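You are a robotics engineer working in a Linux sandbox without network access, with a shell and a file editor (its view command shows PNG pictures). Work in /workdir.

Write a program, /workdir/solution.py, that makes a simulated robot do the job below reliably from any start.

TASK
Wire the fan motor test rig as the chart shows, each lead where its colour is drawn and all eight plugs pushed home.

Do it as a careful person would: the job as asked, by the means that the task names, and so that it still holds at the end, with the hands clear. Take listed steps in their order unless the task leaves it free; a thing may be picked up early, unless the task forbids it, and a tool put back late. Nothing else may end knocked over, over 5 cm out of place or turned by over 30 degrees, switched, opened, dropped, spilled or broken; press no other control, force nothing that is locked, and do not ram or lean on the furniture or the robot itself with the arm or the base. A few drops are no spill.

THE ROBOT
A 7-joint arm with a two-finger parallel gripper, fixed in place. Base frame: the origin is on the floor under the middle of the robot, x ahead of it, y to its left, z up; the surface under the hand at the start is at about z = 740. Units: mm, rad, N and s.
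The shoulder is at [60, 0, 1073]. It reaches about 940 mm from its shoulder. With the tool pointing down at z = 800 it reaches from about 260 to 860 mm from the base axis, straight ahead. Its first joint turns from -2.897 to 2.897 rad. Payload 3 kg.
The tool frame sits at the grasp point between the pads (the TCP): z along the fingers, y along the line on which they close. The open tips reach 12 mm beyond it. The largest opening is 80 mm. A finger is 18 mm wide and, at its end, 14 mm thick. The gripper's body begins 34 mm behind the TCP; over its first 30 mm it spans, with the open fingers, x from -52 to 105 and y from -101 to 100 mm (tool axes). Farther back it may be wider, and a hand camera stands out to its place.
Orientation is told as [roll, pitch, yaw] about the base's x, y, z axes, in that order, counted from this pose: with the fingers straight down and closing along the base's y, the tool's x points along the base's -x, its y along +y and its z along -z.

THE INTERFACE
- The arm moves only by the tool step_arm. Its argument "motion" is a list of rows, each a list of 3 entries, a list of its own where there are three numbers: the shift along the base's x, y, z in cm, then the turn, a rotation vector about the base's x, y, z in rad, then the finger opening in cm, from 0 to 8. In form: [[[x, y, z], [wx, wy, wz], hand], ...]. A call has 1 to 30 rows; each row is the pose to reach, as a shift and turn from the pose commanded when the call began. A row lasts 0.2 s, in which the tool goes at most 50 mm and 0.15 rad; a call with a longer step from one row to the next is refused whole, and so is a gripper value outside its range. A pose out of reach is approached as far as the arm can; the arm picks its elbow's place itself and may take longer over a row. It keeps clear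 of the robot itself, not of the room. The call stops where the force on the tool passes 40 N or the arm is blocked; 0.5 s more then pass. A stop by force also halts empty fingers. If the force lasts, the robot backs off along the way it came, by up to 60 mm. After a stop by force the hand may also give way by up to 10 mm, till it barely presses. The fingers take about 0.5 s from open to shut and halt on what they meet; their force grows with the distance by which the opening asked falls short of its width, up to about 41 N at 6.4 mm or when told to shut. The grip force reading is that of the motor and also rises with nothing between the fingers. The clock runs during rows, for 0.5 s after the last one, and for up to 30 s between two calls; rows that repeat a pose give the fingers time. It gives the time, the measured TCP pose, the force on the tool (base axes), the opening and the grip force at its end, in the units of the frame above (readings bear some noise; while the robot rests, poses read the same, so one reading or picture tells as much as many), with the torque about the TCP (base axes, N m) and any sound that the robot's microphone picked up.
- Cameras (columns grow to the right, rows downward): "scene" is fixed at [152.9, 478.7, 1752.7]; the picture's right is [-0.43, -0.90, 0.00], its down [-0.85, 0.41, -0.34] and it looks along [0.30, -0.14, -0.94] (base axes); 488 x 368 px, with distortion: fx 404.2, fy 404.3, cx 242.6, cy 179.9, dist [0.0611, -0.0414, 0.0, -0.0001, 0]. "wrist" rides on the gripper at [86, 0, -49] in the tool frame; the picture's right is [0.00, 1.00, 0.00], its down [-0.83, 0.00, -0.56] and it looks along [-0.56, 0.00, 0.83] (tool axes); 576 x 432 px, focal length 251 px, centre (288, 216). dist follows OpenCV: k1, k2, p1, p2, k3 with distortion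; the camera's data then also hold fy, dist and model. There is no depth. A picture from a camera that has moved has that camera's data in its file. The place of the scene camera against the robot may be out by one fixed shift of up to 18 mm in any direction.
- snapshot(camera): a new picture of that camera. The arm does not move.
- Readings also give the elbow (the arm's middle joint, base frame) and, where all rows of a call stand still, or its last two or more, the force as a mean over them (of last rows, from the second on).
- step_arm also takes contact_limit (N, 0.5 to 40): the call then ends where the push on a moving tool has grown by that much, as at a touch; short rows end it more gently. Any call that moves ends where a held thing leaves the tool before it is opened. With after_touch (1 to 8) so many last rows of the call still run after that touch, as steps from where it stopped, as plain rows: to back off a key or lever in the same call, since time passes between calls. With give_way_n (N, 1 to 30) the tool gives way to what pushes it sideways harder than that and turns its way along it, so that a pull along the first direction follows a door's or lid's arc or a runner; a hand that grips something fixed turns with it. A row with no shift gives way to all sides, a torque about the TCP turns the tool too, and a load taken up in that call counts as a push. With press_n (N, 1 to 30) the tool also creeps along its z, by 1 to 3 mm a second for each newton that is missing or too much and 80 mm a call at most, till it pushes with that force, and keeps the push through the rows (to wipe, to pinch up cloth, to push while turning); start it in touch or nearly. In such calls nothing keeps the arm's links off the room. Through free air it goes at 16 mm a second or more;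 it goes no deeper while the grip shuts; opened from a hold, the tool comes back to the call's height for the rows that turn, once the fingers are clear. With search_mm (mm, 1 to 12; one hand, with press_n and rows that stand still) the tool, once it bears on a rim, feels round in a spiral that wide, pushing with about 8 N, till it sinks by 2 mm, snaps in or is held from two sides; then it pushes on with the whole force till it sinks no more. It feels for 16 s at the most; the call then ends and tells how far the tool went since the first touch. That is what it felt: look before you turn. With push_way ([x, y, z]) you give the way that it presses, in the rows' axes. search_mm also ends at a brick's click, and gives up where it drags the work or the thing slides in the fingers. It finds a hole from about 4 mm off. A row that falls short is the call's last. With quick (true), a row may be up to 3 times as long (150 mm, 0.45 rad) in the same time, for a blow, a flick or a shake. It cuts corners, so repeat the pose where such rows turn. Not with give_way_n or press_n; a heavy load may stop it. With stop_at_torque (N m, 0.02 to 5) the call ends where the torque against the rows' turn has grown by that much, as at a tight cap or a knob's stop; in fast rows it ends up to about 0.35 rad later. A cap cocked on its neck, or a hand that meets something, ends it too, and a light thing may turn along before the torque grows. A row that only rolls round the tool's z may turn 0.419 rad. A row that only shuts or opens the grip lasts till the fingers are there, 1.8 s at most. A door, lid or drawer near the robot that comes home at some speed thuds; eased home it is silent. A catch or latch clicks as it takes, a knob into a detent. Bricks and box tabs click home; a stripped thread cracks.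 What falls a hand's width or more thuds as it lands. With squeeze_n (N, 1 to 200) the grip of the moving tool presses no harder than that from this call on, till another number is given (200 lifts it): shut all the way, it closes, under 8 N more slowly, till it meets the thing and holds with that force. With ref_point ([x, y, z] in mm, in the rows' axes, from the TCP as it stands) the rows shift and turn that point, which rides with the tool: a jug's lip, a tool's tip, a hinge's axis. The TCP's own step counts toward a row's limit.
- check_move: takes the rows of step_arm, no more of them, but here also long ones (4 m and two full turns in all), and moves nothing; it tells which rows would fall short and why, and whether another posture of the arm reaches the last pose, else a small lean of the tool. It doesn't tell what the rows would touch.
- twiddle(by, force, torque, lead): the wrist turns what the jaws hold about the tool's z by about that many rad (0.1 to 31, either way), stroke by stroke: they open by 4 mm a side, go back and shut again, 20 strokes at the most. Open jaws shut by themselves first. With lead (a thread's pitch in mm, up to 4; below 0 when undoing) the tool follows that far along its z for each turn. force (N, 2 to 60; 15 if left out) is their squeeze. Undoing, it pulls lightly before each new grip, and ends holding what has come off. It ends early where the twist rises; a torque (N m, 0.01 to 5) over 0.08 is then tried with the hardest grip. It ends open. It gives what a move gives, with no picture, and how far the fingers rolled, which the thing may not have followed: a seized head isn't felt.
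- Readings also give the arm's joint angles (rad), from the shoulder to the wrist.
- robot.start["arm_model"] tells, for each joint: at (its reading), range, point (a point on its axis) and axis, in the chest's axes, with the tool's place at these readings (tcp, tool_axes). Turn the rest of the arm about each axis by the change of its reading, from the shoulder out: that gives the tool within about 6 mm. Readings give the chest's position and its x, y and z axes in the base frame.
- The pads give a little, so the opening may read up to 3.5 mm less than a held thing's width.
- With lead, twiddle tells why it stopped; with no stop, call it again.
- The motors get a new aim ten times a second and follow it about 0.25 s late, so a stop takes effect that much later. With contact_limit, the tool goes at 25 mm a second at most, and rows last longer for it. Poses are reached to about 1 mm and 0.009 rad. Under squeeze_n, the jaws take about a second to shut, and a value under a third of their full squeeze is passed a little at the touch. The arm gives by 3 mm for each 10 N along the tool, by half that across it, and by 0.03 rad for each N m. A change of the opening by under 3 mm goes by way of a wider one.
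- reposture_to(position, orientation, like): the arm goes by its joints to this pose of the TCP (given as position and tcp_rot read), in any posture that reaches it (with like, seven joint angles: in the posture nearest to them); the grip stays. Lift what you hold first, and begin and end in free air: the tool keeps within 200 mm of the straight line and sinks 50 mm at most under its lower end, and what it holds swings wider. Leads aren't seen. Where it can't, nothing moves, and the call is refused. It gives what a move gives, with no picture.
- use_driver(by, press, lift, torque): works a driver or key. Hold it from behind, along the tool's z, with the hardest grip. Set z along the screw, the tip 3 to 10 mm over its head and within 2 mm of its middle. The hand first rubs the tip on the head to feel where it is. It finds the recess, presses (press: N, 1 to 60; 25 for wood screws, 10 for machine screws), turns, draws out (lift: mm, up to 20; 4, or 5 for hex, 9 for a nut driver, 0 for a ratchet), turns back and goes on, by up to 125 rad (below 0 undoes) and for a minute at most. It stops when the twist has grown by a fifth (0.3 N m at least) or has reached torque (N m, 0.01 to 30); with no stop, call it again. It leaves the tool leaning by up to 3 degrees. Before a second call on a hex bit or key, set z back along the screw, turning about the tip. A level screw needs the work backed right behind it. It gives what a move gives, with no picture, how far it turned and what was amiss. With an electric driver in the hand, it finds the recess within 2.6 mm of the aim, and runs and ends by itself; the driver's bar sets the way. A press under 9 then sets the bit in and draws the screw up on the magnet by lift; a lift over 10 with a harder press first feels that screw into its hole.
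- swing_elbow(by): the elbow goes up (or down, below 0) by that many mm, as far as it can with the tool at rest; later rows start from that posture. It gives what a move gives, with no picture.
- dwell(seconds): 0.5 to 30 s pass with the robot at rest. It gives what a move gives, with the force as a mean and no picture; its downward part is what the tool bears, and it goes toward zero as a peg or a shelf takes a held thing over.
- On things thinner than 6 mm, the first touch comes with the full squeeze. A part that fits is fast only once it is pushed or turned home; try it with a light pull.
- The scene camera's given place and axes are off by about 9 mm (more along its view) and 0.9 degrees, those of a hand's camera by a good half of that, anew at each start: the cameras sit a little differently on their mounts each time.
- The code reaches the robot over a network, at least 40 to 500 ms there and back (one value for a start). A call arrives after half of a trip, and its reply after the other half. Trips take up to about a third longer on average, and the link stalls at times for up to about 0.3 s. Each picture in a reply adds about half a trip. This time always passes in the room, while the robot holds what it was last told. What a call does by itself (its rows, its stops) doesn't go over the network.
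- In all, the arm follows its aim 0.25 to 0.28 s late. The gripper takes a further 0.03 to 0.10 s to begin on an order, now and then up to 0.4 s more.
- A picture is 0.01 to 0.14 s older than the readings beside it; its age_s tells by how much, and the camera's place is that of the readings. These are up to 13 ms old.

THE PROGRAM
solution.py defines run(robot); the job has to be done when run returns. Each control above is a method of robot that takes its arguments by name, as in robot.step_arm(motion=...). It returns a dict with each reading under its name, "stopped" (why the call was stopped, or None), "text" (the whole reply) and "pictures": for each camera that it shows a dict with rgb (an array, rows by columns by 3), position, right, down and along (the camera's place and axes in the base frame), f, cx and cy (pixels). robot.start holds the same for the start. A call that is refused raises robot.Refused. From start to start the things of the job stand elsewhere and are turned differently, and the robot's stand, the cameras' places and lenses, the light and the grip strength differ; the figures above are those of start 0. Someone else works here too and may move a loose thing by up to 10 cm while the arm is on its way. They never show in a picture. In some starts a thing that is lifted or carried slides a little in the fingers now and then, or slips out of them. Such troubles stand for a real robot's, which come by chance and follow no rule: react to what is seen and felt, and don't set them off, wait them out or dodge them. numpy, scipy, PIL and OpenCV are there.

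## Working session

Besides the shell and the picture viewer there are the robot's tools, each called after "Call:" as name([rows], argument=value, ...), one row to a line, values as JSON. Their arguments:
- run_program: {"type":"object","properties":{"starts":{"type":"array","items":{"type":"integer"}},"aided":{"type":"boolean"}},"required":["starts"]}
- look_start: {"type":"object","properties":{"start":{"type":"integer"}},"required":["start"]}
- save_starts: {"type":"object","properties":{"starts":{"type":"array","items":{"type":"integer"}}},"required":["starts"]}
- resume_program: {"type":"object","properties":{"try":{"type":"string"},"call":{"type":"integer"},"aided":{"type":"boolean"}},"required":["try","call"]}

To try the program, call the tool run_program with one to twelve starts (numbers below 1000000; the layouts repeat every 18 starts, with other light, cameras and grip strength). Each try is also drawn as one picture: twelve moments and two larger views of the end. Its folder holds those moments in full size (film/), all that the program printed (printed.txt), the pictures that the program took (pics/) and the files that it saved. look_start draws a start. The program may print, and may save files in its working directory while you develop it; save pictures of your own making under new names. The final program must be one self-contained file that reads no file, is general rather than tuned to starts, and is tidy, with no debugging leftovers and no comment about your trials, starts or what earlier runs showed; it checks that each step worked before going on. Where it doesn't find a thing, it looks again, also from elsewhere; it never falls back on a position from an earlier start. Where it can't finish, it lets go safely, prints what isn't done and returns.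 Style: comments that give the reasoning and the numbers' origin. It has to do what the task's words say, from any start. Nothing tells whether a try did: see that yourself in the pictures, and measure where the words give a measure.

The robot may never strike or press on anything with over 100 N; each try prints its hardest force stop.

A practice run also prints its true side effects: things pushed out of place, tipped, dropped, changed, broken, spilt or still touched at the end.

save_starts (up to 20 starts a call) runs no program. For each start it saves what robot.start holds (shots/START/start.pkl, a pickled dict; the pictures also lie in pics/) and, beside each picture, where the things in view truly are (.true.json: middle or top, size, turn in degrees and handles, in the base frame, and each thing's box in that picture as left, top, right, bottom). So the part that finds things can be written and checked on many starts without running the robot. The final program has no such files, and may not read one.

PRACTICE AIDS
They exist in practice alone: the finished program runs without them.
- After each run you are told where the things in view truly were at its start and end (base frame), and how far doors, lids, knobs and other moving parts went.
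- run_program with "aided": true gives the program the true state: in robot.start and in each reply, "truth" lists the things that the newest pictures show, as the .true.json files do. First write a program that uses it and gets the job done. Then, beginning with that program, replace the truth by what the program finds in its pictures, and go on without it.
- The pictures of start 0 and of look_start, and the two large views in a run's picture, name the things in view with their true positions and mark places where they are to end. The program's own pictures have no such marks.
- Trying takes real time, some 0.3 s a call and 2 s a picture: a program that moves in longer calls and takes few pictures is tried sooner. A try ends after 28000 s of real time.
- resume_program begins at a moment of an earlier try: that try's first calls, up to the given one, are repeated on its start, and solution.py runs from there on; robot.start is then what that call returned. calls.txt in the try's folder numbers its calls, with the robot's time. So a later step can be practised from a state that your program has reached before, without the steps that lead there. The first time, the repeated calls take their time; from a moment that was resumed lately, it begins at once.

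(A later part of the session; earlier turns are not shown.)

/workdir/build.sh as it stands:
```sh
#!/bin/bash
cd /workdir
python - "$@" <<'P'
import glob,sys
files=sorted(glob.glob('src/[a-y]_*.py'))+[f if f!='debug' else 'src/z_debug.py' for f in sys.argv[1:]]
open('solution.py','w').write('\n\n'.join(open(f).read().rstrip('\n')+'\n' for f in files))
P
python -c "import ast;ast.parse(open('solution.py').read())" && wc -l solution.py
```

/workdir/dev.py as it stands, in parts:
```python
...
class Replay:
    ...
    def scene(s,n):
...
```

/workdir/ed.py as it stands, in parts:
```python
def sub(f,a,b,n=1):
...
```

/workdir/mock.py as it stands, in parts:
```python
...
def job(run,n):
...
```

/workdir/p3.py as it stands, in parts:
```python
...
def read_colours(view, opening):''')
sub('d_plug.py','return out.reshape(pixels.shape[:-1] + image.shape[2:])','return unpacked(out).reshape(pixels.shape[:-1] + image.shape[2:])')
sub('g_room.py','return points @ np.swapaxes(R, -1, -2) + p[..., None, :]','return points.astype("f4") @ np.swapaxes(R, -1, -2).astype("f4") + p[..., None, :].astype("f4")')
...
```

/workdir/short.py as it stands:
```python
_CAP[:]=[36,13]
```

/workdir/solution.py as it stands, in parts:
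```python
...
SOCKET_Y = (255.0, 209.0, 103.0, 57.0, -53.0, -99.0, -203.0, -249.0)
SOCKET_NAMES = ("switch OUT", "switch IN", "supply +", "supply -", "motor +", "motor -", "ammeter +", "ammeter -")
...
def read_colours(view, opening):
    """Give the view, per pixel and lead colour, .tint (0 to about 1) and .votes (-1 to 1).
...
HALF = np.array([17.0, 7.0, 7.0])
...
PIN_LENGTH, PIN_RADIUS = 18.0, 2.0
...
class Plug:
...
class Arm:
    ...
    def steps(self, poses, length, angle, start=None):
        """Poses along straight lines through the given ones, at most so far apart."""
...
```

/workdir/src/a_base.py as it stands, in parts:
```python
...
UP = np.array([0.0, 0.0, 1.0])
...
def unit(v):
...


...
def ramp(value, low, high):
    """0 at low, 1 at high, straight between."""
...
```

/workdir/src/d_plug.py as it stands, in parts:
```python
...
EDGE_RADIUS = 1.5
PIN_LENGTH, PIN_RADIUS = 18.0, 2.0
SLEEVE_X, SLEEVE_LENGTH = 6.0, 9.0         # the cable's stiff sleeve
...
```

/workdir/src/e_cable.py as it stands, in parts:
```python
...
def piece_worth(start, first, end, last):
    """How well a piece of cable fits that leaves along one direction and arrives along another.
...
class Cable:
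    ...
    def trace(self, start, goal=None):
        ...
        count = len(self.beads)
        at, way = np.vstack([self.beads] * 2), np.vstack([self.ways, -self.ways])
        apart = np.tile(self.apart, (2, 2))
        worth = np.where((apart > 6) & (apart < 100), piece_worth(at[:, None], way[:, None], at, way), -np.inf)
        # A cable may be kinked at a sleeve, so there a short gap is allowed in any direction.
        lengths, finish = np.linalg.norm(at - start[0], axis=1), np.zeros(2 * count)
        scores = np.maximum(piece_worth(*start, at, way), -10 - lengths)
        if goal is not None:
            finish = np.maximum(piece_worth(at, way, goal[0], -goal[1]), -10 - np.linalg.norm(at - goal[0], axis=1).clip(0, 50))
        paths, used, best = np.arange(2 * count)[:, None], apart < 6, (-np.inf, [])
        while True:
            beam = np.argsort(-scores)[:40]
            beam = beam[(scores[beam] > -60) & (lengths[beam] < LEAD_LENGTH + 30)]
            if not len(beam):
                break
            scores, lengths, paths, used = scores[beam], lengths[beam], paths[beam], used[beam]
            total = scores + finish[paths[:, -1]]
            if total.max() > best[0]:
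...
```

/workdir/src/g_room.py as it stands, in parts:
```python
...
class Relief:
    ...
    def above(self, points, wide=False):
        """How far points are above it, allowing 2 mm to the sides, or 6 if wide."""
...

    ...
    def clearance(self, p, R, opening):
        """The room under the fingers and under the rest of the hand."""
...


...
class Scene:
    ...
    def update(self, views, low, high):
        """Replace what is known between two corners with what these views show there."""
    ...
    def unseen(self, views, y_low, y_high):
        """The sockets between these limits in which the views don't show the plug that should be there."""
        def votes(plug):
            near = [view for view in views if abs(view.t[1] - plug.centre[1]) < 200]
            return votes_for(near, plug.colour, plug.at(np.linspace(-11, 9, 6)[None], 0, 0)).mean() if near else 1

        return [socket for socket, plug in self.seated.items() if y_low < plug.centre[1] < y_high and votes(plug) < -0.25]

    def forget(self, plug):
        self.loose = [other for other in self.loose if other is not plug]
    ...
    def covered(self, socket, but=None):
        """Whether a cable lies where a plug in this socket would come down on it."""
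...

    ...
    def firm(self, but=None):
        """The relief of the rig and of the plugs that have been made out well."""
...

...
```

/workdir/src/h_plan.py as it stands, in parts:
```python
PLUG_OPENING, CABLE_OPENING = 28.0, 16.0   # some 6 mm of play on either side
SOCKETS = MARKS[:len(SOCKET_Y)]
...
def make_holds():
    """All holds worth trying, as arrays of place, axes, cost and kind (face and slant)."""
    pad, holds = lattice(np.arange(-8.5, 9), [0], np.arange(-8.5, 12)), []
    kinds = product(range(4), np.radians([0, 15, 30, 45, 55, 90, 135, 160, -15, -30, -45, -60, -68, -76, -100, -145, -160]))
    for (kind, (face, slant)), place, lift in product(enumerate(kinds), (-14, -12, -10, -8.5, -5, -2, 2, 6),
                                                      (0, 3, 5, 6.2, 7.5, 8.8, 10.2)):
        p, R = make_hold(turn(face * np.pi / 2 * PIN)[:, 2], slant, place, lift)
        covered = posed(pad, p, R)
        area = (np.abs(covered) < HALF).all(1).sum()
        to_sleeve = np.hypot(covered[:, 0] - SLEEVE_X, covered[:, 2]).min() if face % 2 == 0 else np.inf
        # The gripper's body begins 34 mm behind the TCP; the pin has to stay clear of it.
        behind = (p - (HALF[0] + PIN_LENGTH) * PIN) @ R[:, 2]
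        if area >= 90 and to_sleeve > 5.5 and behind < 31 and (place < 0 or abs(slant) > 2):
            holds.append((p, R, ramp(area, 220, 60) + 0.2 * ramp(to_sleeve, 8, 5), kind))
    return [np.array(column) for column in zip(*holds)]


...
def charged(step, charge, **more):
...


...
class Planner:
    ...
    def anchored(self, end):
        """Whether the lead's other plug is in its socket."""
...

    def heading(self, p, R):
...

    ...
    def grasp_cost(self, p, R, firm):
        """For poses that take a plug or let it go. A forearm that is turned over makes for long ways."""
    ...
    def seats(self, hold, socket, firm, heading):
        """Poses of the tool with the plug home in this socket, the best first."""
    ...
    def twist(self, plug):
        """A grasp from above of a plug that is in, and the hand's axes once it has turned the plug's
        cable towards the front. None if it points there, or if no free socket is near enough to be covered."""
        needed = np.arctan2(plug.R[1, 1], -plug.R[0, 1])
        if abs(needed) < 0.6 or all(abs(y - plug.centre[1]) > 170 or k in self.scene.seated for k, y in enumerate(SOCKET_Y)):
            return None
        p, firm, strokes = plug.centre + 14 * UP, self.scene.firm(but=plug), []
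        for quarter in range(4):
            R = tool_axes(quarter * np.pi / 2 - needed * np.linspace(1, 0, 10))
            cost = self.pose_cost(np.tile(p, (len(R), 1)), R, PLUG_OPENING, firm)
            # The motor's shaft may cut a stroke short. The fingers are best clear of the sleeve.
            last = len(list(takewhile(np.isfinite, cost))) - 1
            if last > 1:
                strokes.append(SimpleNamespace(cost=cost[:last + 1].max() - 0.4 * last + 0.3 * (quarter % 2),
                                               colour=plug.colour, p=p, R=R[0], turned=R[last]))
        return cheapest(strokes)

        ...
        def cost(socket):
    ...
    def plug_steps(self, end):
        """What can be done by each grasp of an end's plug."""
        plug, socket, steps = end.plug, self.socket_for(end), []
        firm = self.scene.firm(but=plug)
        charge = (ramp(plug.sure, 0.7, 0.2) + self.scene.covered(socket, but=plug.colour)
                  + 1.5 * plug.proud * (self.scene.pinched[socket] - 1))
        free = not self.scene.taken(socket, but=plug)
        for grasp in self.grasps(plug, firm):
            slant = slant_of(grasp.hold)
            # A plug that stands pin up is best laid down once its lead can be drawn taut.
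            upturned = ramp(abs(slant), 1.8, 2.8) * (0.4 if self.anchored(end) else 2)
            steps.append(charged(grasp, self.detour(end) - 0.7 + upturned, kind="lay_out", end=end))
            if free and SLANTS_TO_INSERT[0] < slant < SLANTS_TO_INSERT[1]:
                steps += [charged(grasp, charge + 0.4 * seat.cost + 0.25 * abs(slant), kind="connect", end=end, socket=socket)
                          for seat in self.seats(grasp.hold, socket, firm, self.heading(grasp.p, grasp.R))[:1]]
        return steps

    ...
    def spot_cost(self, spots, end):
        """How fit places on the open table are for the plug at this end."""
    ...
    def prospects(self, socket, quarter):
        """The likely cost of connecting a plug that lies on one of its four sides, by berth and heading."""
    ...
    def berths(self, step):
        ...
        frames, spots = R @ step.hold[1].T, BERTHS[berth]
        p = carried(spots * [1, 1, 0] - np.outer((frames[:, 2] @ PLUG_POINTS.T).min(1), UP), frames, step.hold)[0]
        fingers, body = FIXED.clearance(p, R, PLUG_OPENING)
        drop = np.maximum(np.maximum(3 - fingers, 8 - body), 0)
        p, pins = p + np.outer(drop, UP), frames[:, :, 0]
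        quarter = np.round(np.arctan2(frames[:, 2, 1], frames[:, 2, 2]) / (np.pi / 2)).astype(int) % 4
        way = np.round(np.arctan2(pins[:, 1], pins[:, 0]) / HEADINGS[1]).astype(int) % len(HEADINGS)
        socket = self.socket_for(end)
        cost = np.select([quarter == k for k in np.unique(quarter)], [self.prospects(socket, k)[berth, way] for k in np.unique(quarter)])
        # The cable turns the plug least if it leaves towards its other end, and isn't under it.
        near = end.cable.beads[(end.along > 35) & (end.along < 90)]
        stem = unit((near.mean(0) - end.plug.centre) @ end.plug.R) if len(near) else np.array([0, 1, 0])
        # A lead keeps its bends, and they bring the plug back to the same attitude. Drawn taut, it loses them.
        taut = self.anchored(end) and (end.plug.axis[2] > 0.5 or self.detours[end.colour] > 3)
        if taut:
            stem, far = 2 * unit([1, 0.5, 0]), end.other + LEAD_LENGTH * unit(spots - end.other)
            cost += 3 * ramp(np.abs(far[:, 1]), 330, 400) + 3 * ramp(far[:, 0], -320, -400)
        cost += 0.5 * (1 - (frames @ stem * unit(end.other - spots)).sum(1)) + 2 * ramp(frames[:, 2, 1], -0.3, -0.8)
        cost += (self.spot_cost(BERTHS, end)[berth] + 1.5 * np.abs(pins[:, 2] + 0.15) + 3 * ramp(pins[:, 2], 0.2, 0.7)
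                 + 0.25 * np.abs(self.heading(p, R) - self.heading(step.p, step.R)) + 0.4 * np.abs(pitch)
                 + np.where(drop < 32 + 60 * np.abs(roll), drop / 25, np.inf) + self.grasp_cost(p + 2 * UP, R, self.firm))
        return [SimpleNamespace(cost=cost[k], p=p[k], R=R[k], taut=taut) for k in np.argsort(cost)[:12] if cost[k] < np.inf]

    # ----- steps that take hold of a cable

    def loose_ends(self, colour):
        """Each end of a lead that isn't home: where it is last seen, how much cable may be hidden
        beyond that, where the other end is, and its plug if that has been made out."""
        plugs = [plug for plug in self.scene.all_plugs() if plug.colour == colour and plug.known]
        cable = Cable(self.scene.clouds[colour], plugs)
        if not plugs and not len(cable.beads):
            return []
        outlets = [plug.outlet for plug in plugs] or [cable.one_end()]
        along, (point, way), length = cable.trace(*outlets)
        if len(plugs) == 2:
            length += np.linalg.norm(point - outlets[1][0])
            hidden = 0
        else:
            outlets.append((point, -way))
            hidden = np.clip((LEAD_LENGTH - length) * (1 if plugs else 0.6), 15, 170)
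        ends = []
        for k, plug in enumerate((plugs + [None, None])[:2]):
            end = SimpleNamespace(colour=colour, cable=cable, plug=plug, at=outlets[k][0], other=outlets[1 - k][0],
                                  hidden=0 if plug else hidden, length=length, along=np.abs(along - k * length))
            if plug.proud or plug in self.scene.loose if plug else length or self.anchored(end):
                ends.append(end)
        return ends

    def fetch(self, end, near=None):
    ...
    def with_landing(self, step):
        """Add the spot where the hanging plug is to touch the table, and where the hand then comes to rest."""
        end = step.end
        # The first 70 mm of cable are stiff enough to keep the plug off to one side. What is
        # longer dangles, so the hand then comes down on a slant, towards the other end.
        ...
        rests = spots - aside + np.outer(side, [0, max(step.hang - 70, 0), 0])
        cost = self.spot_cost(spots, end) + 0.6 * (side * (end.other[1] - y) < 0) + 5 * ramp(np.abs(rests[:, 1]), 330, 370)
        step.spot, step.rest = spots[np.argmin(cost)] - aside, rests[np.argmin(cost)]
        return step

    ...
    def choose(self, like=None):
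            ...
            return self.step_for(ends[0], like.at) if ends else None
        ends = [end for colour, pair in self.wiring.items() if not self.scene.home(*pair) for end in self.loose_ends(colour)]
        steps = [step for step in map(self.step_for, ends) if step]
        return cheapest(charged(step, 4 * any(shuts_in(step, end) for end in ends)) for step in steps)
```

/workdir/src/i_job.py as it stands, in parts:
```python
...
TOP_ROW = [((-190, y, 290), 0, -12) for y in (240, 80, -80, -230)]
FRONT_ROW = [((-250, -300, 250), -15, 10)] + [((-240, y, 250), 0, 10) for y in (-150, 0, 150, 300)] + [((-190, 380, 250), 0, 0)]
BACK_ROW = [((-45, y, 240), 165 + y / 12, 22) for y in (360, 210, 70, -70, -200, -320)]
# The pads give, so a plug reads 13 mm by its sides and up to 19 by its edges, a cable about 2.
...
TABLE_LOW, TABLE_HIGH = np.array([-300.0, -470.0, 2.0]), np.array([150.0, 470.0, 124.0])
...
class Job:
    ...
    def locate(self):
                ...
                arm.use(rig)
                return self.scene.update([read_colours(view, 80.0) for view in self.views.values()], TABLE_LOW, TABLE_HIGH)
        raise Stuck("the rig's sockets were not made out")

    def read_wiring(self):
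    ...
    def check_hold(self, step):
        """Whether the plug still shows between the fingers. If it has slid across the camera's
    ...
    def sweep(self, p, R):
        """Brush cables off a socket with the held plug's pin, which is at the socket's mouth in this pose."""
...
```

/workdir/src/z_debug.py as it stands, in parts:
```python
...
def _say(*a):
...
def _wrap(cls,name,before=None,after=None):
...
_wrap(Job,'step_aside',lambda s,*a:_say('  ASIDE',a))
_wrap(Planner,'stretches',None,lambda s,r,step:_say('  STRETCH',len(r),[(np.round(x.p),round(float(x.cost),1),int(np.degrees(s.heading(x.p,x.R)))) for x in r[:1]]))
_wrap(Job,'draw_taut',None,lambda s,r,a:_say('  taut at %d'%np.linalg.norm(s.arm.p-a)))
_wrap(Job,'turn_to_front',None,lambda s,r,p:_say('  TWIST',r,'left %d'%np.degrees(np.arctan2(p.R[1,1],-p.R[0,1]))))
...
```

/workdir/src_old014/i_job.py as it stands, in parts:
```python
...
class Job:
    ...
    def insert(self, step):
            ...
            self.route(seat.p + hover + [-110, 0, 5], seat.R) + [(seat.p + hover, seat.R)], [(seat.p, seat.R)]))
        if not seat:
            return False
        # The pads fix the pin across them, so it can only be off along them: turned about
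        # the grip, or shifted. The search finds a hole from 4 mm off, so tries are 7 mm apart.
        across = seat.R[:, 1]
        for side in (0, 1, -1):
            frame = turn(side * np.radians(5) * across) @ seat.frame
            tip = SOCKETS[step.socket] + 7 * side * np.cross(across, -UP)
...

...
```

```bash
cd /workdir && sed -n 310,610p src/i_job.py
```

```text
        self.release(80.0)

    def lower(self):
        """Bring the hand straight down, till what it carries has room to lie or touches something."""
        arm, firm = self.arm, self.scene.firm()
        drop = min(min(firm.clearance(arm.p, arm.R, max(arm.opening, PLUG_OPENING))) - 6, firm.above(arm.p, wide=True) - 25)
        low = arm.p - max(drop, 0) * UP
        # A cable that goes slack ends the move like a touch does, but doesn't push upwards.
        for _ in range(3):
            if arm.go((low, arm.R), contact_limit=4) or arm.force[2] > 1.5:
                break

    def set_down(self):
        self.lower()
        self.release(PLUG_OPENING)

    def pick_plug(self, step):
        arm = self.arm
        if not self.take(step, PLUG_OPENING, step.plug.at(np.linspace(-10, 14, 7), 0, 0)):
            return False
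        # Where the fingers stopped early, they hold the plug higher up.
        short = (arm.p - step.p)[2] * step.R[2] * [1, 0, 1]
        step.hold = (step.hold[0] + step.hold[1] @ short, step.hold[1])
        # A socket lets go at about 8 N.
        limit = 20 if step.plug.in_hole() else 8
        if not (PLUG_WIDTHS[0] < arm.width < PLUG_WIDTHS[1] and self.carry((arm.p + 25 * UP, arm.R), limit=limit)
                and self.check_hold(step)):
            arm.go((step.p + 2 * UP, step.R), contact_limit=4)
            self.release(PLUG_OPENING)
            return False
        self.scene.forget(step.plug)
        return True

    def lay_plug(self, step):
        """Lay the held plug on the open table and let go of it."""
        arm = self.arm
        berth = arm.width > PLUG_WIDTHS[0] and self.carry_to(self.planner().berths(step), lambda berth: (
            self.route(raised(berth.p, CRUISE - 30), berth.R) + [(berth.p + 25 * UP, berth.R)], [(berth.p, berth.R)]))
        if not berth:
            self.set_down()
            return False
        if berth.taut:
            self.draw_taut(step.end.other)
            arm.go((berth.p + 25 * UP, berth.R), step=10)
        arm.go((berth.p, berth.R), step=3, contact_limit=3)
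        self.release(PLUG_OPENING)
        return True

    def draw_taut(self, anchor):
        """Pull the held plug away from its lead's socket, too lightly to loosen the plug there.
        A cable keeps the hooks that it has been bent into, and this takes them out."""
        arm, firm = self.arm, self.scene.firm()
        way = arm.steps([(raised(anchor + (LEAD_LENGTH + 50) * unit(arm.p - anchor), arm.p[2]), arm.R)], 10, 1)
        way = list(takewhile(lambda pose: min(firm.clearance(*pose, arm.width)) > 4 and arm.strain(*pose) < 1, way))
        if way:
            arm.go(way[-1], step=2, contact_limit=2.5)

    # ----- the kinds of step

    def lay_out(self, step):
        return self.pick_plug(step) and self.lay_plug(step)

    def connect(self, step):
        if not self.pick_plug(step):
            if step.plug.proud:
                self.press_home(step.socket)
            return False
        if step.plug.proud and self.planner().anchored(step.end):
            if self.carry_to(self.planner().stretches(step), lambda start: (self.route(start.p, start.R), [])):
                self.draw_taut(step.end.other)
        connected = self.insert(step)
        if not self.arm.opening:
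            self.lay_plug(step)
        return connected

    def insert(self, step):
        """Carry the held plug to its socket, feel the pin in and push it home."""
        arm, hover = self.arm, (PIN_LENGTH + 28) * UP
        seats = self.planner().seats(step.hold, step.socket, self.scene.firm(), arm.angles(arm.p, arm.R)[0])
        # Coming from the front keeps the cable from winding round plugs that are in.
        seat = self.carry_to(seats, lambda seat: (
            self.route(seat.p + hover + [-90, 0, 5], seat.R) + [(seat.p + hover, seat.R)], [(seat.p, seat.R)]))
        if seat and (self.scene.pinched[step.socket] or self.scene.covered(step.socket, but=step.colour)):
            self.sweep(seat.p + PIN_LENGTH * UP, seat.R)
        if not (seat and self.check_hold(step)):
            return False
        # The pads fix the pin across them, so it can only be off along them: turned about
        # the grip, or shifted. The search finds a hole from 4 mm off, so tries are 7 mm apart.
        across = seat.R[:, 1]
        for side in (0, 1, -1):
            frame = turn(side * np.radians(3) * across) @ seat.frame
            tip = SOCKETS[step.socket] + 7 * side * np.cross(across, -UP)
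            p, R = carried(tip - (HALF[0] + PIN_LENGTH) * frame[:, 0], frame, step.hold)
            if not (min(FIXED.clearance(p - PIN_LENGTH * UP, R, arm.width)) > 0 and arm.width > PLUG_WIDTHS[0]
                    and self.carry((p + 12 * UP, R))):
                return False
            arm.shift(-20 * UP, step=1.5, contact_limit=2)
            # A pin that is 5 mm down is in the hole, and may be pushed harder.
            snapped = arm.press(15, search=5) or (5 < p[2] - arm.p[2] < PIN_LENGTH + 5 and arm.press(28))
            arm.press(1)
            sunk = p[2] - arm.p[2]
            # With no snap, a pin that resists a light pull is in all the same.
            if snapped or not arm.go((raised(arm.p, p[2] + 12), arm.R), step=3, contact_limit=5):
                plug = self.scene.seated[step.socket] = Plug(step.colour, SOCKETS[step.socket] + HALF[0] * UP, seat.frame)
                self.release(arm.width + 10)
                self.clear_away()
                if self.turn_to_front(plug):
                    self.turn_to_front(plug)
                return self.press_home(step.socket) and not plug.proud
            # If the hand went down by more than the pin is long, the plug has tipped in the fingers.
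            if sunk > PIN_LENGTH + 3:
                break
        return False

    def turn_to_front(self, plug):
        """Turn a plug in its socket by one stroke, so that its cable keeps off the other sockets."""
        arm, stroke = self.arm, self.planner().twist(plug)
        if not (stroke and self.take(stroke, PLUG_OPENING, plug.at(np.linspace(-15, 0, 6), 0, 0))):
            return False
        held = PLUG_WIDTHS[0] < arm.width < PLUG_WIDTHS[1]
        if held:
            arm.go((arm.p, stroke.turned), rest=1, stop_at_torque=0.3)
            plug.R = arm.R @ stroke.R.T @ plug.R
        self.release(PLUG_OPENING)
        return held

    def sweep(self, p, R):
        """Brush cables off a socket with the held plug's pin, which is at the socket's mouth in this pose."""
        arm, firm = self.arm, self.scene.firm()
        for stroke in np.array([[0, 20, 0], [0, -20, 0], [20, 0, 0], [-40, 0, 0]]):
            start = p - 7 * unit(stroke)
            if min(min(firm.clearance(q, R, arm.width)) for q in (start, p + stroke / 2, p + stroke)) > 2:
                arm.go((raised(arm.p, p[2] + 22), R), (start + 22 * UP, R), (start + 8 * UP, R), step=10)
                arm.shift(-12 * UP, step=1, contact_limit=2)
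                arm.shift(1.5 * UP)
                arm.shift(p - start + stroke, step=2, contact_limit=3)
        arm.go((raised(arm.p, p[2] + 28), R), (p + 28 * UP, R), step=10)

    def press_home(self, socket):
        """Push on a plug's tail with the shut fingers. The height tells whether it stands proud,
        and whether it is in its socket at all, which is the answer."""
        arm, R = self.arm, tool_axes(0)
        home = SOCKETS[socket] + (2 * HALF[0] + FINGERTIP) * UP
        arm.opening = 0.0
        if self.travel(home + (PIN_LENGTH + 8) * UP, R):
            arm.picture()
            # The arm gives by 3 mm for each 10 N, so 9 mm too deep make about 25 N.
            arm.go((home + 3 * UP, R), step=3, contact_limit=25)
            arm.go((home - 9 * UP, R), step=1, rest=2, contact_limit=25)
            arm.press(4)
            arm.picture()
        height = arm.p[2] - home[2]
        self.rise()
        arm.opening = PLUG_OPENING
        plug = self.scene.seated[socket]
        if not -4 < height < 10:
            self.scene.forget(plug)
            return False
        # A cable under the plug's body keeps it 1.3 to 4 mm up, even if the socket has snapped.
        # The rig's height is only known to about 1 mm, so the plugs are also compared with each other.
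        self.heights[socket] = height
        plug.proud = bool(height > min(1.8, np.median(list(self.heights.values())) + 0.85))
        plug.centre, plug.sure = SOCKETS[socket] + (HALF[0] + height * plug.proud) * UP, 1.0
        self.scene.pinched[socket] += plug.proud
        return True

    def arc_over(self, point):
        """A way up that gets no farther from a point, as far as there is room. A plug that jams
        when it is pulled along the table still comes out upwards."""
        arm, firm = self.arm, self.scene.firm()
        apart = arm.p - point
        angles = np.linspace(np.arcsin(unit(apart)[2]), np.pi / 2, 9)[1:]
        arc = [(point + (np.linalg.norm(apart) - 3) * (np.cos(a) * unit(apart * [1, 1, 0]) + np.sin(a) * UP), arm.R) for a in angles]
        arc = [(arm.p, arm.R), *takewhile(lambda pose: min(firm.clearance(*pose, 12.0)) > 4, arc)]
        return arc + [(raised(arc[-1][0], CRUISE - 40), arm.R)]

    def fetch(self, step):
        arm, beads = self.arm, step.end.cable.beads
        if not self.take(step, CABLE_OPENING, beads[np.linalg.norm(beads - step.at, axis=1) < 15]):
            return False
        if not CABLE_WIDTHS[0] < arm.width < CABLE_WIDTHS[1]:
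            self.release(CABLE_OPENING + 5)
            return False
        laid = self.haul(step, 30)
        self.set_down()
        return laid

    def pull_out(self, step):
        if not self.pick_plug(step):
            return False
        laid = self.haul(step, 80)
        step.end = SimpleNamespace(**{**vars(step.end), "plug": step.plug, "at": step.rest, "other": step.spot,
                                      "along": step.end.along + np.inf})
        return self.lay_plug(step) and laid

    def haul(self, step, last_height):
        """Lift an end out by what the hand holds of its lead, and lower it on to the open table."""
        arm, end = self.arm, step.end

        def within_tether(point):
            """The point, lowered as far as the lead's other end demands, but not among the plugs."""
            spare = max(step.tether ** 2 - ((point - end.other)[:2] ** 2).sum(), 0)
            return np.array([*point[:2], min(point[2], max(end.other[2] + np.sqrt(spare), CRUISE - 30))])

        # The plug comes out best straight upwards, and then hangs clear of the boxes.
        height = step.hang + 2 * HALF[0] + BOX_TOP
        top = np.array([min(end.at[0], max(arm.p[0], 0)), max(end.at[1], min(arm.p[1], -340)), height])
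        top = end.other + (top - end.other) * min(1, step.tether / np.linalg.norm(top - end.other))
        top = raised(top, CRUISE - 30)
        if min(FIXED.clearance(top, arm.R, 0.0)) < 15:
            top[:2] = arm.p[:2]
        # A seated plug comes out at 6 to 8 N; the pull only gets harder than that if nothing else helps.
        limit = np.clip(2 * self.detours[step.colour] - 1, 5, 15)
        laid = self.carry((raised(arm.p + 12 * UP, 90), arm.R), (raised(top, arm.p[2] + 20), arm.R), limit=limit)
        if not laid and arm.p[2] < CRUISE - 40 and arm.width > CABLE_WIDTHS[0]:
            self.carry(*self.arc_over(end.at), (top, arm.R), limit=limit)
        # If the lead goes taut on the way up, it may still slide out towards the front.
        if arm.p[2] > CRUISE - 40 and arm.width > CABLE_WIDTHS[0]:
            R, over = arm.upright(arm.p, arm.R, step.spot), within_tether(step.spot + min(height, arm.p[2]) * UP)
            laid = self.carry(*self.route(over, R), (np.minimum(over, step.spot + (step.hang + 20) * UP), R),
                              (step.rest + last_height * UP, R), limit=limit)
        return laid

    # ----- the job

    def survey_lead(self, colour, *more):
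        """Survey the stretch of the table where a lead was last seen, and these y as well."""
        ys = np.r_[self.scene.clouds[colour][:, 1], more]
        self.survey(CELL * (ys.min() // CELL) - 100, CELL * (ys.max() // CELL) + 100)

    def next_step(self):
        """Choose a step, and look closely at its place. None if the closer look didn't bear it out."""
        rough = self.planner().choose()
        if rough is None:
            self.failures.clear()
            self.survey()
            return None
        if rough.kind == "pull_out":
            return rough
        self.look_closely(rough.at)
        if not (np.linalg.norm(self.scene.clouds[rough.colour] - rough.at, axis=1) < 10).any():
            self.survey_lead(rough.colour, rough.at[1])
        else:
            step = self.planner().choose(rough)
            if step and np.linalg.norm(step.at - rough.at) < 55:
                return step
        self.failures.append((rough.p, rough.R))
        return None

    def all_home(self):
        """Once all plugs are in, press each again: later work may have tugged at it."""
        sockets = range(len(SOCKETS))
        if self.scene.home(*sockets) and not all([self.press_home(socket) for socket in sockets]):
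            self.survey()
        return self.scene.home(*sockets)

    def work(self):
        self.locate()
        self.read_wiring()
        for _ in range(100):
            if self.all_home():
                return
            step = self.next_step()
            if step is None:
                continue
            done = getattr(self, step.kind)(step)
            if not done or step.kind != "connect":
                self.failures.append((step.p, step.R))
            self.detours[step.colour] = 0 if done and step.kind == "connect" else self.detours[step.colour] + 1
            if not self.arm.opening:
                self.release(PLUG_OPENING)
            y = self.arm.p[1]
            self.clear_away()
            self.survey_lead(step.colour, y)
        raise Stuck("the attempts are used up")

    def finish(self):
        """Let go of whatever is held, and take the hand away from the rig."""
        if not self.arm.opening and self.arm.width > CABLE_WIDTHS[0]:
            self.set_down()
        if self.views:
            self.arm.opening = PLUG_OPENING
            self.travel(PARK, tool_axes(0))


def run(robot):
    job = Job(robot)
    try:
        job.work()
        print("All eight plugs are home:", {colour: [SOCKET_NAMES[k] for k in pair] for colour, pair in job.wiring.items()})
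    except (Stuck, robot.Refused) as reason:
        print(f"Not done, because {reason}. No plug is home in:",
              ", ".join(name for k, name in enumerate(SOCKET_NAMES) if not job.scene.home(k)))
    finally:
        job.finish()
```

```bash
cd /workdir && ./build.sh && python -m pyflakes solution.py 2>&1 | head; awk 'length>120{print FILENAME": "FNR": "length}' src/[a-y]_*.py; for s in runs/026_*; do echo $s; tail -1 $s/log.txt | cut -c1-300; tail -1 $s/printed.txt | cut -c1-400; done; cat ed.py; cat mock.py | head -60
```

```text
2156 solution.py
python3.13: No module named pyflakes
src/e_cable.py: 52: 128
src/g_room.py: 116: 122
src/h_plan.py: 26: 124
src/h_plan.py: 162: 125
src/h_plan.py: 198: 126
src/h_plan.py: 250: 137
src/h_plan.py: 262: 122
src/h_plan.py: 263: 124
src/h_plan.py: 342: 123
src/h_plan.py: 383: 125
src/i_job.py: 6: 128
src/i_job.py: 138: 123
src/i_job.py: 315: 124
src/i_job.py: 413: 122
src/i_job.py: 482: 133
src/i_job.py: 599: 124
runs/026_start73
[1082 2661s] {'step_arm': [687, 2783.6789634227753], 'snapshot': [359, 494.4048852920532], 'check_move': [33, 25.735310316085815], 'reposture_to': [3, 8.89698839187622]} 306.977399889
seated 4 Cyel!70 Cyel Fred Fbla Cbla!332 Cbla Fyel Lred Cred!615 Cred Cred Fyel Lyel Fbla Cbla!1023 Cbla | calls 1082 sim 2660 real 3696
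runs/026_start77
[1397 3318s] {'step_arm': [967, 3941.3704776763916], 'snapshot': [391, 535.7469916343689], 'check_move': [37, 27.190433502197266], 'reposture_to': [2, 10.746624231338501]} 312.256902095
seated 3 Cyel Fred Cred Fred Cred Cyel!397 Fblu Cblu!513 Cblu!593 Cblu!672 Cblu!750 Cblu!827 Cblu!905 Cblu!984 Cblu!1062 Cblu!1141 Cblu!1218 Cblu!1296 Cblu!1374 | calls 1397 sim 3318 real 4892
runs/026_start78
[1100 2235s] {'step_arm': [697, 2637.218048810959], 'snapshot': [366, 415.2615330219269], 'check_move': [33, 13.083954095840454], 'reposture_to': [4, 12.351811170578003]} 304.209005471
seated 6 Cblu Fbla Cred Fyel Fbla Fyel Cbla Cyel Fred Cred!661 Cyel Fblu Cred!840 Fbla Cblu Cbla!1040 Cbla | calls 1100 sim 2235 real 3452
runs/026_start80
[2066 4470s] {'step_arm': [1303, 5373.3323533535], 'snapshot': [694, 819.1680965423584], 'check_move': [56, 27.040863752365112], 'reposture_to': [13, 37.14367651939392]} 607.201226986
seated 8 Cyel Cblu Fred Cred!243 Cred Fbla Fblu Fblu Fbla Fblu Fbla Cbla Cbla Fred!895 Lred Lred Cred Cred Pyel Cblu Fyel Cyel!1478 Cyel Lyel Lyel Lyel Lyel Lyel Lyel Cyel | calls 2066 sim 4469 real 6922
runs/026_start81
[1412 3122s] {'step_arm': [890, 3994.128182411194], 'snapshot': [478, 566.2515776157379], 'check_move': [39, 20.71381711959839], 'reposture_to': [5, 10.875470638275146]} 418.999841769
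seated 7 Cblu Cyel Fred Fbla Fred Fyel Cbla Fbla Lbla Cred Cred Fyel Lyel Cyel Cbla Pblu!1068 Cblu Pblu Cblu Cblu!1362 Cblu | calls 1412 sim 3122 real 5092
runs/026_start84
[1697 3801s] {'step_arm': [1080, 5524.056954860687], 'snapshot': [562, 652.2306745052338], 'check_move': [48, 22.10963010787964], 'reposture_to': [7, 24.455892086029053]} 537.724994178
seated 5 Fbla Fblu Fyel Cblu Cbla Cyel!381 Fred Lred Cred Cred!629 Cred!706 Cred Lbla Cyel!893 Fyel Cyel!991 Cyel!1069 Cyel!1121 Fbla Fblu!1233 Fblu!1285 Fblu Cbla Cblu!1481 Cyel!1534 Lyel Cyel!1628 Lyel!1672 | calls 1697 sim 3800 real 6811
runs/026_start86
[1269 2640s] {'step_arm': [831, 3326.5046515464783], 'snapshot': [400, 444.80839586257935], 'check_move': [36, 16.889697790145874], 'reposture_to': [2, 6.721139907836914]} 349.415344737
seated 4 Cyel Cbla Cred!256 Cred!328 Cred!409 Cred Fblu!540 Cblu!617 Cblu Lbla Fblu!811 Fred!856 Fred Cred!945 Cred!995 Cyel!1044 Cyel!1125 Cbla!1209 Cbla | calls 1269 sim 2640 real 4208
runs/026_start87
[1048 2408s] {'step_arm': [663, 2503.22238945961], 'snapshot': [353, 458.7934947013855], 'check_move': [30, 21.43265700340271], 'reposture_to': [2, 8.012804508209229]} 291.980280246
seated 8 Cyel Lbla Cbla Lblu Cblu Cblu Lbla!508 Fred Cbla Cred Fred Cyel Lred Cred | calls 1048 sim 2407 real 3371
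def sub(f,a,b,n=1):
    f='/workdir/src/'+f if '/' not in f else f
    s=open(f).read(); assert s.count(a)>=1,(f,a); assert n==0 or s.count(a)==n,(f,a,s.count(a)); open(f,'w').write(s.replace(a,b))
def between(f,a,b,new):
    """replace from the start of a up to the start of b"""
    f='/workdir/src/'+f if '/' not in f else f
    s=open(f).read(); assert s.count(a)==1,(f,a,s.count(a)); i=s.index(a); j=s.index(b,i+1) if b else len(s); open(f,'w').write(s[:i]+new+s[j:])
from dev import *
os.makedirs('/tmp/mock',exist_ok=True); os.chdir('/tmp/mock'); exec(open('/workdir/src/z_debug.py').read())
class Fake:
    class Refused(Exception): pass
    def __init__(s,R,n):
        s.p=R.rig.to_base(PARK); s.R=R.rig.R@tool_axes(0); s.w=80; s.img=R.bgr(R.last(n,1)[0])[...,::-1]; s.start=s.reply(); s.lift=0; s.rig=R.rig
    def reply(s,text=''):
        return {'position':list(s.p),'tcp_rot':list(Rotation.from_matrix(s.R@TOOL_DOWN.T).as_euler('xyz')),'stopped':None,'text':text,'grip_width':s.w,'force':[0,0,0],'torque':[0,0,0],'joint angles':[0]*7,'time':0}
    def step_arm(s,motion,**k):
        assert 1<=len(motion)<=30
        d,w,h=motion[-1]; s.p=s.p+10*np.array(d); s.R=turn(w)@s.R; s.w=max(10*h,13.4)
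        if k.get('press_n')==4: s.p[2]=s.rig.t[2]+98.3+s.lift
        return s.reply('snap' if k.get('press_n')==15 else '')
    def check_move(s,motion): return {}
    def reposture_to(s,position,orientation,like): s.p=np.array(position); s.R=yawed(orientation[2])@TOOL_DOWN; return s.reply()
    def snapshot(s,camera):
        A=s.R@CAMERA_AXES
        return {**s.reply(),'pictures':{'wrist':dict(rgb=s.img,position=s.p+s.R@CAMERA_AT,right=A[:,0],down=A[:,1],along=A[:,2],f=251,cx=288,cy=216)}}
def job(run,n):
    R=Replay(run); P=R.scene(n); f=Fake(R,n); j=Job(_Robot(f)); j.arm.use(R.rig); j.scene=P.scene; j.wiring=P.wiring or R.states[max(R.states)]['wiring']
    j.sees=lambda *a:True; j.check_hold=lambda s:True
    return j,f
for lift in (0,3):
    j,f=job('026_86',1249); f.lift=lift; sc=j.scene; k=3
    sc.loose=[p for p in sc.loose if p.colour!='black']; pl=Plug('black',SOCKETS[k]+20*UP,yawed(np.pi)@PIN_DOWN); pl.proud=True; pl.sure=1; sc.seated[k]=pl; sc.pinched[k]=1
    s=j.planner().choose(); s=j.planner().choose(s); print(getattr(j,s.kind)(s),sc.home(3),sc.pinched,j.all_home())
j,f=job('026_80',1638); s=j.planner().choose(); s=j.planner().choose(s); print(getattr(j,s.kind)(s))
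j,f=job('026_80',1252); s=j.planner().choose(); print(getattr(j,s.kind)(s))
j,f=job('026_84',421); s=j.planner().choose(); print(getattr(j,s.kind)(s)); j.views={1:1}; j.finish()
print(open('log.txt').read())
```

```bash
cd /workdir && cat > p4.py <<'E'
from ed import *
s=open('src/a_base.py').read()
if not s.startswith('"""'):
    open('src/a_base.py','w').write('''"""Wire the fan motor test rig as its chart shows.

The rig is found by its colours, and the hand's camera is calibrated on its sockets. Pictures
from many places are carved into a cloud of points for each lead, in which plugs and cables are
made out. The robot then takes the least risky step, looks again, and so on till all is done:

  connect    take a plug, feel its pin into the socket, and press it home with the fingertips;
  lay_out    lay a plug that can't be inserted from any free grasp on the open table;
  fetch      lift a plug that the fingers can't get at out by its cable;
  pull_out   unplug a lead's first plug again, if its second can't be freed otherwise.

Units are mm, rad and N.
"""
'''+s)
sub('e_cable.py','''            finish = np.maximum(piece_worth(at, way, goal[0], -goal[1]), -10 - np.linalg.norm(at - goal[0], axis=1).clip(0, 50))
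''','''            gaps = np.linalg.norm(at - goal[0], axis=1)
            finish = np.maximum(piece_worth(at, way, goal[0], -goal[1]), -10 - np.minimum(gaps, 50))
''')
sub('g_room.py','''        return [socket for socket, plug in self.seated.items() if y_low < plug.centre[1] < y_high and votes(plug) < -0.25]
''','''        return [socket for socket, plug in self.seated.items()
                if y_low < plug.centre[1] < y_high and votes(plug) < -0.25]
''')
sub('h_plan.py','''    kinds = product(range(4), np.radians([0, 15, 30, 45, 55, 90, 135, 160, -15, -30, -45, -60, -68, -76, -100, -145, -160]))
''','''    slants = np.radians([0, 15, 30, 45, 55, 90, 135, 160, -15, -30, -45, -60, -68, -76, -100, -145, -160])
    kinds = product(range(4), slants)
''')
sub('h_plan.py','''        if abs(needed) < 0.6 or all(abs(y - plug.centre[1]) > 170 or k in self.scene.seated for k, y in enumerate(SOCKET_Y)):
''','''        free = [y for socket, y in enumerate(SOCKET_Y) if socket not in self.scene.seated]
        if abs(needed) < 0.6 or all(abs(y - plug.centre[1]) > 170 for y in free):
''')
sub('h_plan.py','''                steps += [charged(grasp, charge + 0.4 * seat.cost + 0.25 * abs(slant), kind="connect", end=end, socket=socket)
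                          for seat in self.seats(grasp.hold, socket, firm, self.heading(grasp.p, grasp.R))[:1]]
''','''                for seat in self.seats(grasp.hold, socket, firm, self.heading(grasp.p, grasp.R))[:1]:
                    steps.append(charged(grasp, charge + 0.4 * seat.cost + 0.25 * abs(slant),
                                         kind="connect", end=end, socket=socket))
''')
sub('h_plan.py','''        cost = np.select([quarter == k for k in np.unique(quarter)], [self.prospects(socket, k)[berth, way] for k in np.unique(quarter)])
''','''        cost = sum(np.where(quarter == k, self.prospects(socket, k)[berth, way], 0) for k in np.unique(quarter))
''')
sub('h_plan.py','''                 + np.where(drop < 32 + 60 * np.abs(roll), drop / 25, np.inf) + self.grasp_cost(p + 2 * UP, R, self.firm))
        return [SimpleNamespace(cost=cost[k], p=p[k], R=R[k], taut=taut) for k in np.argsort(cost)[:12] if cost[k] < np.inf]
''','''                 + np.where(drop < 32 + 60 * np.abs(roll), drop / 25, np.inf)
                 + self.grasp_cost(p + 2 * UP, R, self.firm))
        return [SimpleNamespace(cost=cost[k], p=p[k], R=R[k], taut=taut)
                for k in np.argsort(cost)[:12] if cost[k] < np.inf]
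''')
sub('h_plan.py','''        cost = self.spot_cost(spots, end) + 0.6 * (side * (end.other[1] - y) < 0) + 5 * ramp(np.abs(rests[:, 1]), 330, 370)
''','''        cost = (self.spot_cost(spots, end) + 0.6 * (side * (end.other[1] - y) < 0)
                + 5 * ramp(np.abs(rests[:, 1]), 330, 370))
''')
sub('h_plan.py','''        ends = [end for colour, pair in self.wiring.items() if not self.scene.home(*pair) for end in self.loose_ends(colour)]
''','''        ends = [end for colour, pair in self.wiring.items() if not self.scene.home(*pair)
                for end in self.loose_ends(colour)]
''')
sub('h_plan.py','''            if plug.proud or plug in self.scene.loose if plug else length or self.anchored(end):
                ends.append(end)
        return ends
''','''            # A plug that is home needs nothing more; an end without a plug needs some trace of its lead.
            home = plug and plug not in self.scene.loose and not plug.proud
            if not home and (plug or length or self.anchored(end)):
                ends.append(end)
        return ends
''')
sub('i_job.py','''FRONT_ROW = [((-250, -300, 250), -15, 10)] + [((-240, y, 250), 0, 10) for y in (-150, 0, 150, 300)] + [((-190, 380, 250), 0, 0)]
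''','''FRONT_ROW = [((-250, -300, 250), -15, 10), *[((-240, y, 250), 0, 10) for y in (-150, 0, 150, 300)],
             ((-190, 380, 250), 0, 0)]
''')
sub('i_job.py','''                return self.scene.update([read_colours(view, 80.0) for view in self.views.values()], TABLE_LOW, TABLE_HIGH)
''','''                self.scene.update([read_colours(view, 80.0) for view in self.views.values()], TABLE_LOW, TABLE_HIGH)
                return
''')
sub('i_job.py','''        drop = min(min(firm.clearance(arm.p, arm.R, max(arm.opening, PLUG_OPENING))) - 6, firm.above(arm.p, wide=True) - 25)
        low = arm.p - max(drop, 0) * UP
''','''        room = min(firm.clearance(arm.p, arm.R, max(arm.opening, PLUG_OPENING)))
        low = arm.p - max(min(room - 6, firm.above(arm.p, wide=True) - 25), 0) * UP
''')
sub('i_job.py','''        if seat and (self.scene.pinched[step.socket] or self.scene.covered(step.socket, but=step.colour)):
            self.sweep(seat.p + PIN_LENGTH * UP, seat.R)
        if not (seat and self.check_hold(step)):
            return False
''','''        if not seat:
            return False
        if self.scene.pinched[step.socket] or self.scene.covered(step.socket, but=step.colour):
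            self.sweep(seat.p + PIN_LENGTH * UP, seat.R)
        if not self.check_hold(step):
            return False
''')
sub('i_job.py','''                plug = self.scene.seated[step.socket] = Plug(step.colour, SOCKETS[step.socket] + HALF[0] * UP, seat.frame)
''','''                plug = Plug(step.colour, SOCKETS[step.socket] + HALF[0] * UP, seat.frame)
                self.scene.seated[step.socket] = plug
''')
sub('i_job.py','''        arc = [(point + (np.linalg.norm(apart) - 3) * (np.cos(a) * unit(apart * [1, 1, 0]) + np.sin(a) * UP), arm.R) for a in angles]
''','''        radius, level = np.linalg.norm(apart) - 3, unit(apart * [1, 1, 0])
        arc = [(point + radius * (np.cos(a) * level + np.sin(a) * UP), arm.R) for a in angles]
''')
sub('i_job.py','''        print("All eight plugs are home:", {colour: [SOCKET_NAMES[k] for k in pair] for colour, pair in job.wiring.items()})
''','''        print("All eight plugs are home:", "; ".join(
            f"{colour} from {SOCKET_NAMES[a]} to {SOCKET_NAMES[b]}" for colour, (a, b) in job.wiring.items()))
''')
sub('z_debug.py','''_wrap(Planner,'stretches',None,lambda s,r,step:_say('  STRETCH',len(r),[(np.round(x.p),round(float(x.cost),1),int(np.degrees(s.heading(x.p,x.R)))) for x in r[:1]]))
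''','')
E
python p4.py && ./build.sh && awk 'length>120{print FILENAME": "FNR": "length}' src/[a-y]_*.py
python - <<'E'
import ast,re,collections
s=open('/workdir/solution.py').read(); t=ast.parse(s)
names=set()
for n in ast.walk(t):
    if isinstance(n,(ast.FunctionDef,ast.ClassDef)): names.add(n.name)
    if isinstance(n,ast.Name) and isinstance(n.ctx,ast.Store): names.add(n.id)
    if isinstance(n,ast.Attribute) and isinstance(n.ctx,ast.Store): names.add(n.attr)
    if isinstance(n,ast.alias): names.add(n.asname or n.name)
for n in sorted(names):
    if len(re.findall(r'\b'+re.escape(n)+r'\b',s))<2: print('unused',n)
for f in ast.walk(t):
    if isinstance(f,ast.FunctionDef):
        st={n.id for n in ast.walk(f) if isinstance(n,ast.Name) and isinstance(n.ctx,ast.Store)}|{a.arg for a in f.args.args}
        ld={n.id for n in ast.walk(f) if isinstance(n,ast.Name) and isinstance(n.ctx,ast.Load)}
        if st-ld-{'_','self'}: print(f.name,st-ld-{'_','self'})
E
python mock.py 2>&1 | tail -40
```

```text
2187 solution.py
unused PIN_RADIUS
[6 0s]   take True w 13.4 off [-0.  0.  0.]
[10 0s]   TAUT
[14 0s]   taut at 479
[17 0s]   seat h30 c2.2
[17 0s]   SWEEP
[37 0s]   P15 z87.5 F0  []
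[43 0s]   TWIST False left -30
[50 0s]   HOME 3 True -9.0 F0 light 0.0 true []
[50 0s]   insert True
[50 0s]   -> True q [0 0 0 0 0 0 0]
[50 0s] rough connect black c0.8 at[ 0 57 72] h0 t0 a0 q1.00 s1.0 sock3
[50 0s] STEP connect black c0.8 at[ 0 57 72] h0 t0 a0 q1.00 s1.0 sock3 
[56 0s]   take True w 13.4 off [-0.  0.  0.]
[60 0s]   TAUT
[64 0s]   taut at 479
[67 0s]   seat h30 c2.2
[67 0s]   SWEEP
[87 0s]   P15 z87.5 F0  []
[93 0s]   TWIST False left -30
[100 0s]   HOME 3 False -9.0 F0 light 3.0 true []
[100 0s]   insert False
[100 0s]   -> False q [0 0 0 0 0 0 0]
[100 0s] rough lay_out yellow c2.8 at[-224  158   15] h21 t15 a-145 q0.72 s2.6
[100 0s] STEP lay_out yellow c7.4 at[-224  158   15] h21 t15 a-145 q0.72 s2.6 
[106 0s]   take True w 13.4 off [ 0.  0. -0.]
[110 0s]   TAUT
[114 0s]   taut at 479
[121 0s]   laid True [-145.  114.] h-10
[121 0s]   -> True q [0 0 0 0 0 0 0]
[121 0s] rough lay_out blue c3.0 at[-171 -241    7] h-50 t0 a90 q0.65 s1.9
[121 0s] STEP lay_out blue c3.0 at[-171 -241    7] h-50 t0 a90 q0.65 s1.9 
[127 0s]   take True w 13.4 off [ 0. -0. -0.]
[137 0s]   laid True [-198. -290.] h-119
[137 0s]   -> True q [0 0 0 0 0 0 0]
[137 0s] rough lay_out yellow c4.9 at[-164  -59   17] h17 t24 a90 q0.66 s1.3
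[137 0s] STEP lay_out yellow c4.9 at[-164  -59   17] h17 t24 a90 q0.66 s1.3 
[143 0s]   take True w 13.4 off [0. 0. 0.]
[153 0s]   laid True [-189.   81.] h-6
[153 0s]   -> True q [0 0 0 0 0 0 0]
```

```bash
cd /workdir && python - <<'E'
from ed import *
sub('d_plug.py','PIN_LENGTH, PIN_RADIUS = 18.0, 2.0','PIN_LENGTH = 18.0')
E
echo '_CAP[:]=[42,17]' > short.py && ./build.sh debug short.py && python mock.py | tail -2 && cp -r src src_old027; free -m; df -h /workdir | tail -1
```

```text
2329 solution.py
[153 0s]   -> True q [0 0 0 0 0 0 0]

               total        used        free      shared  buff/cache   available
Mem:            3984         418        3355          13         479        3565
Swap:              0           0           0
/dev/vda        252G  8.7G   73G  11% /
```

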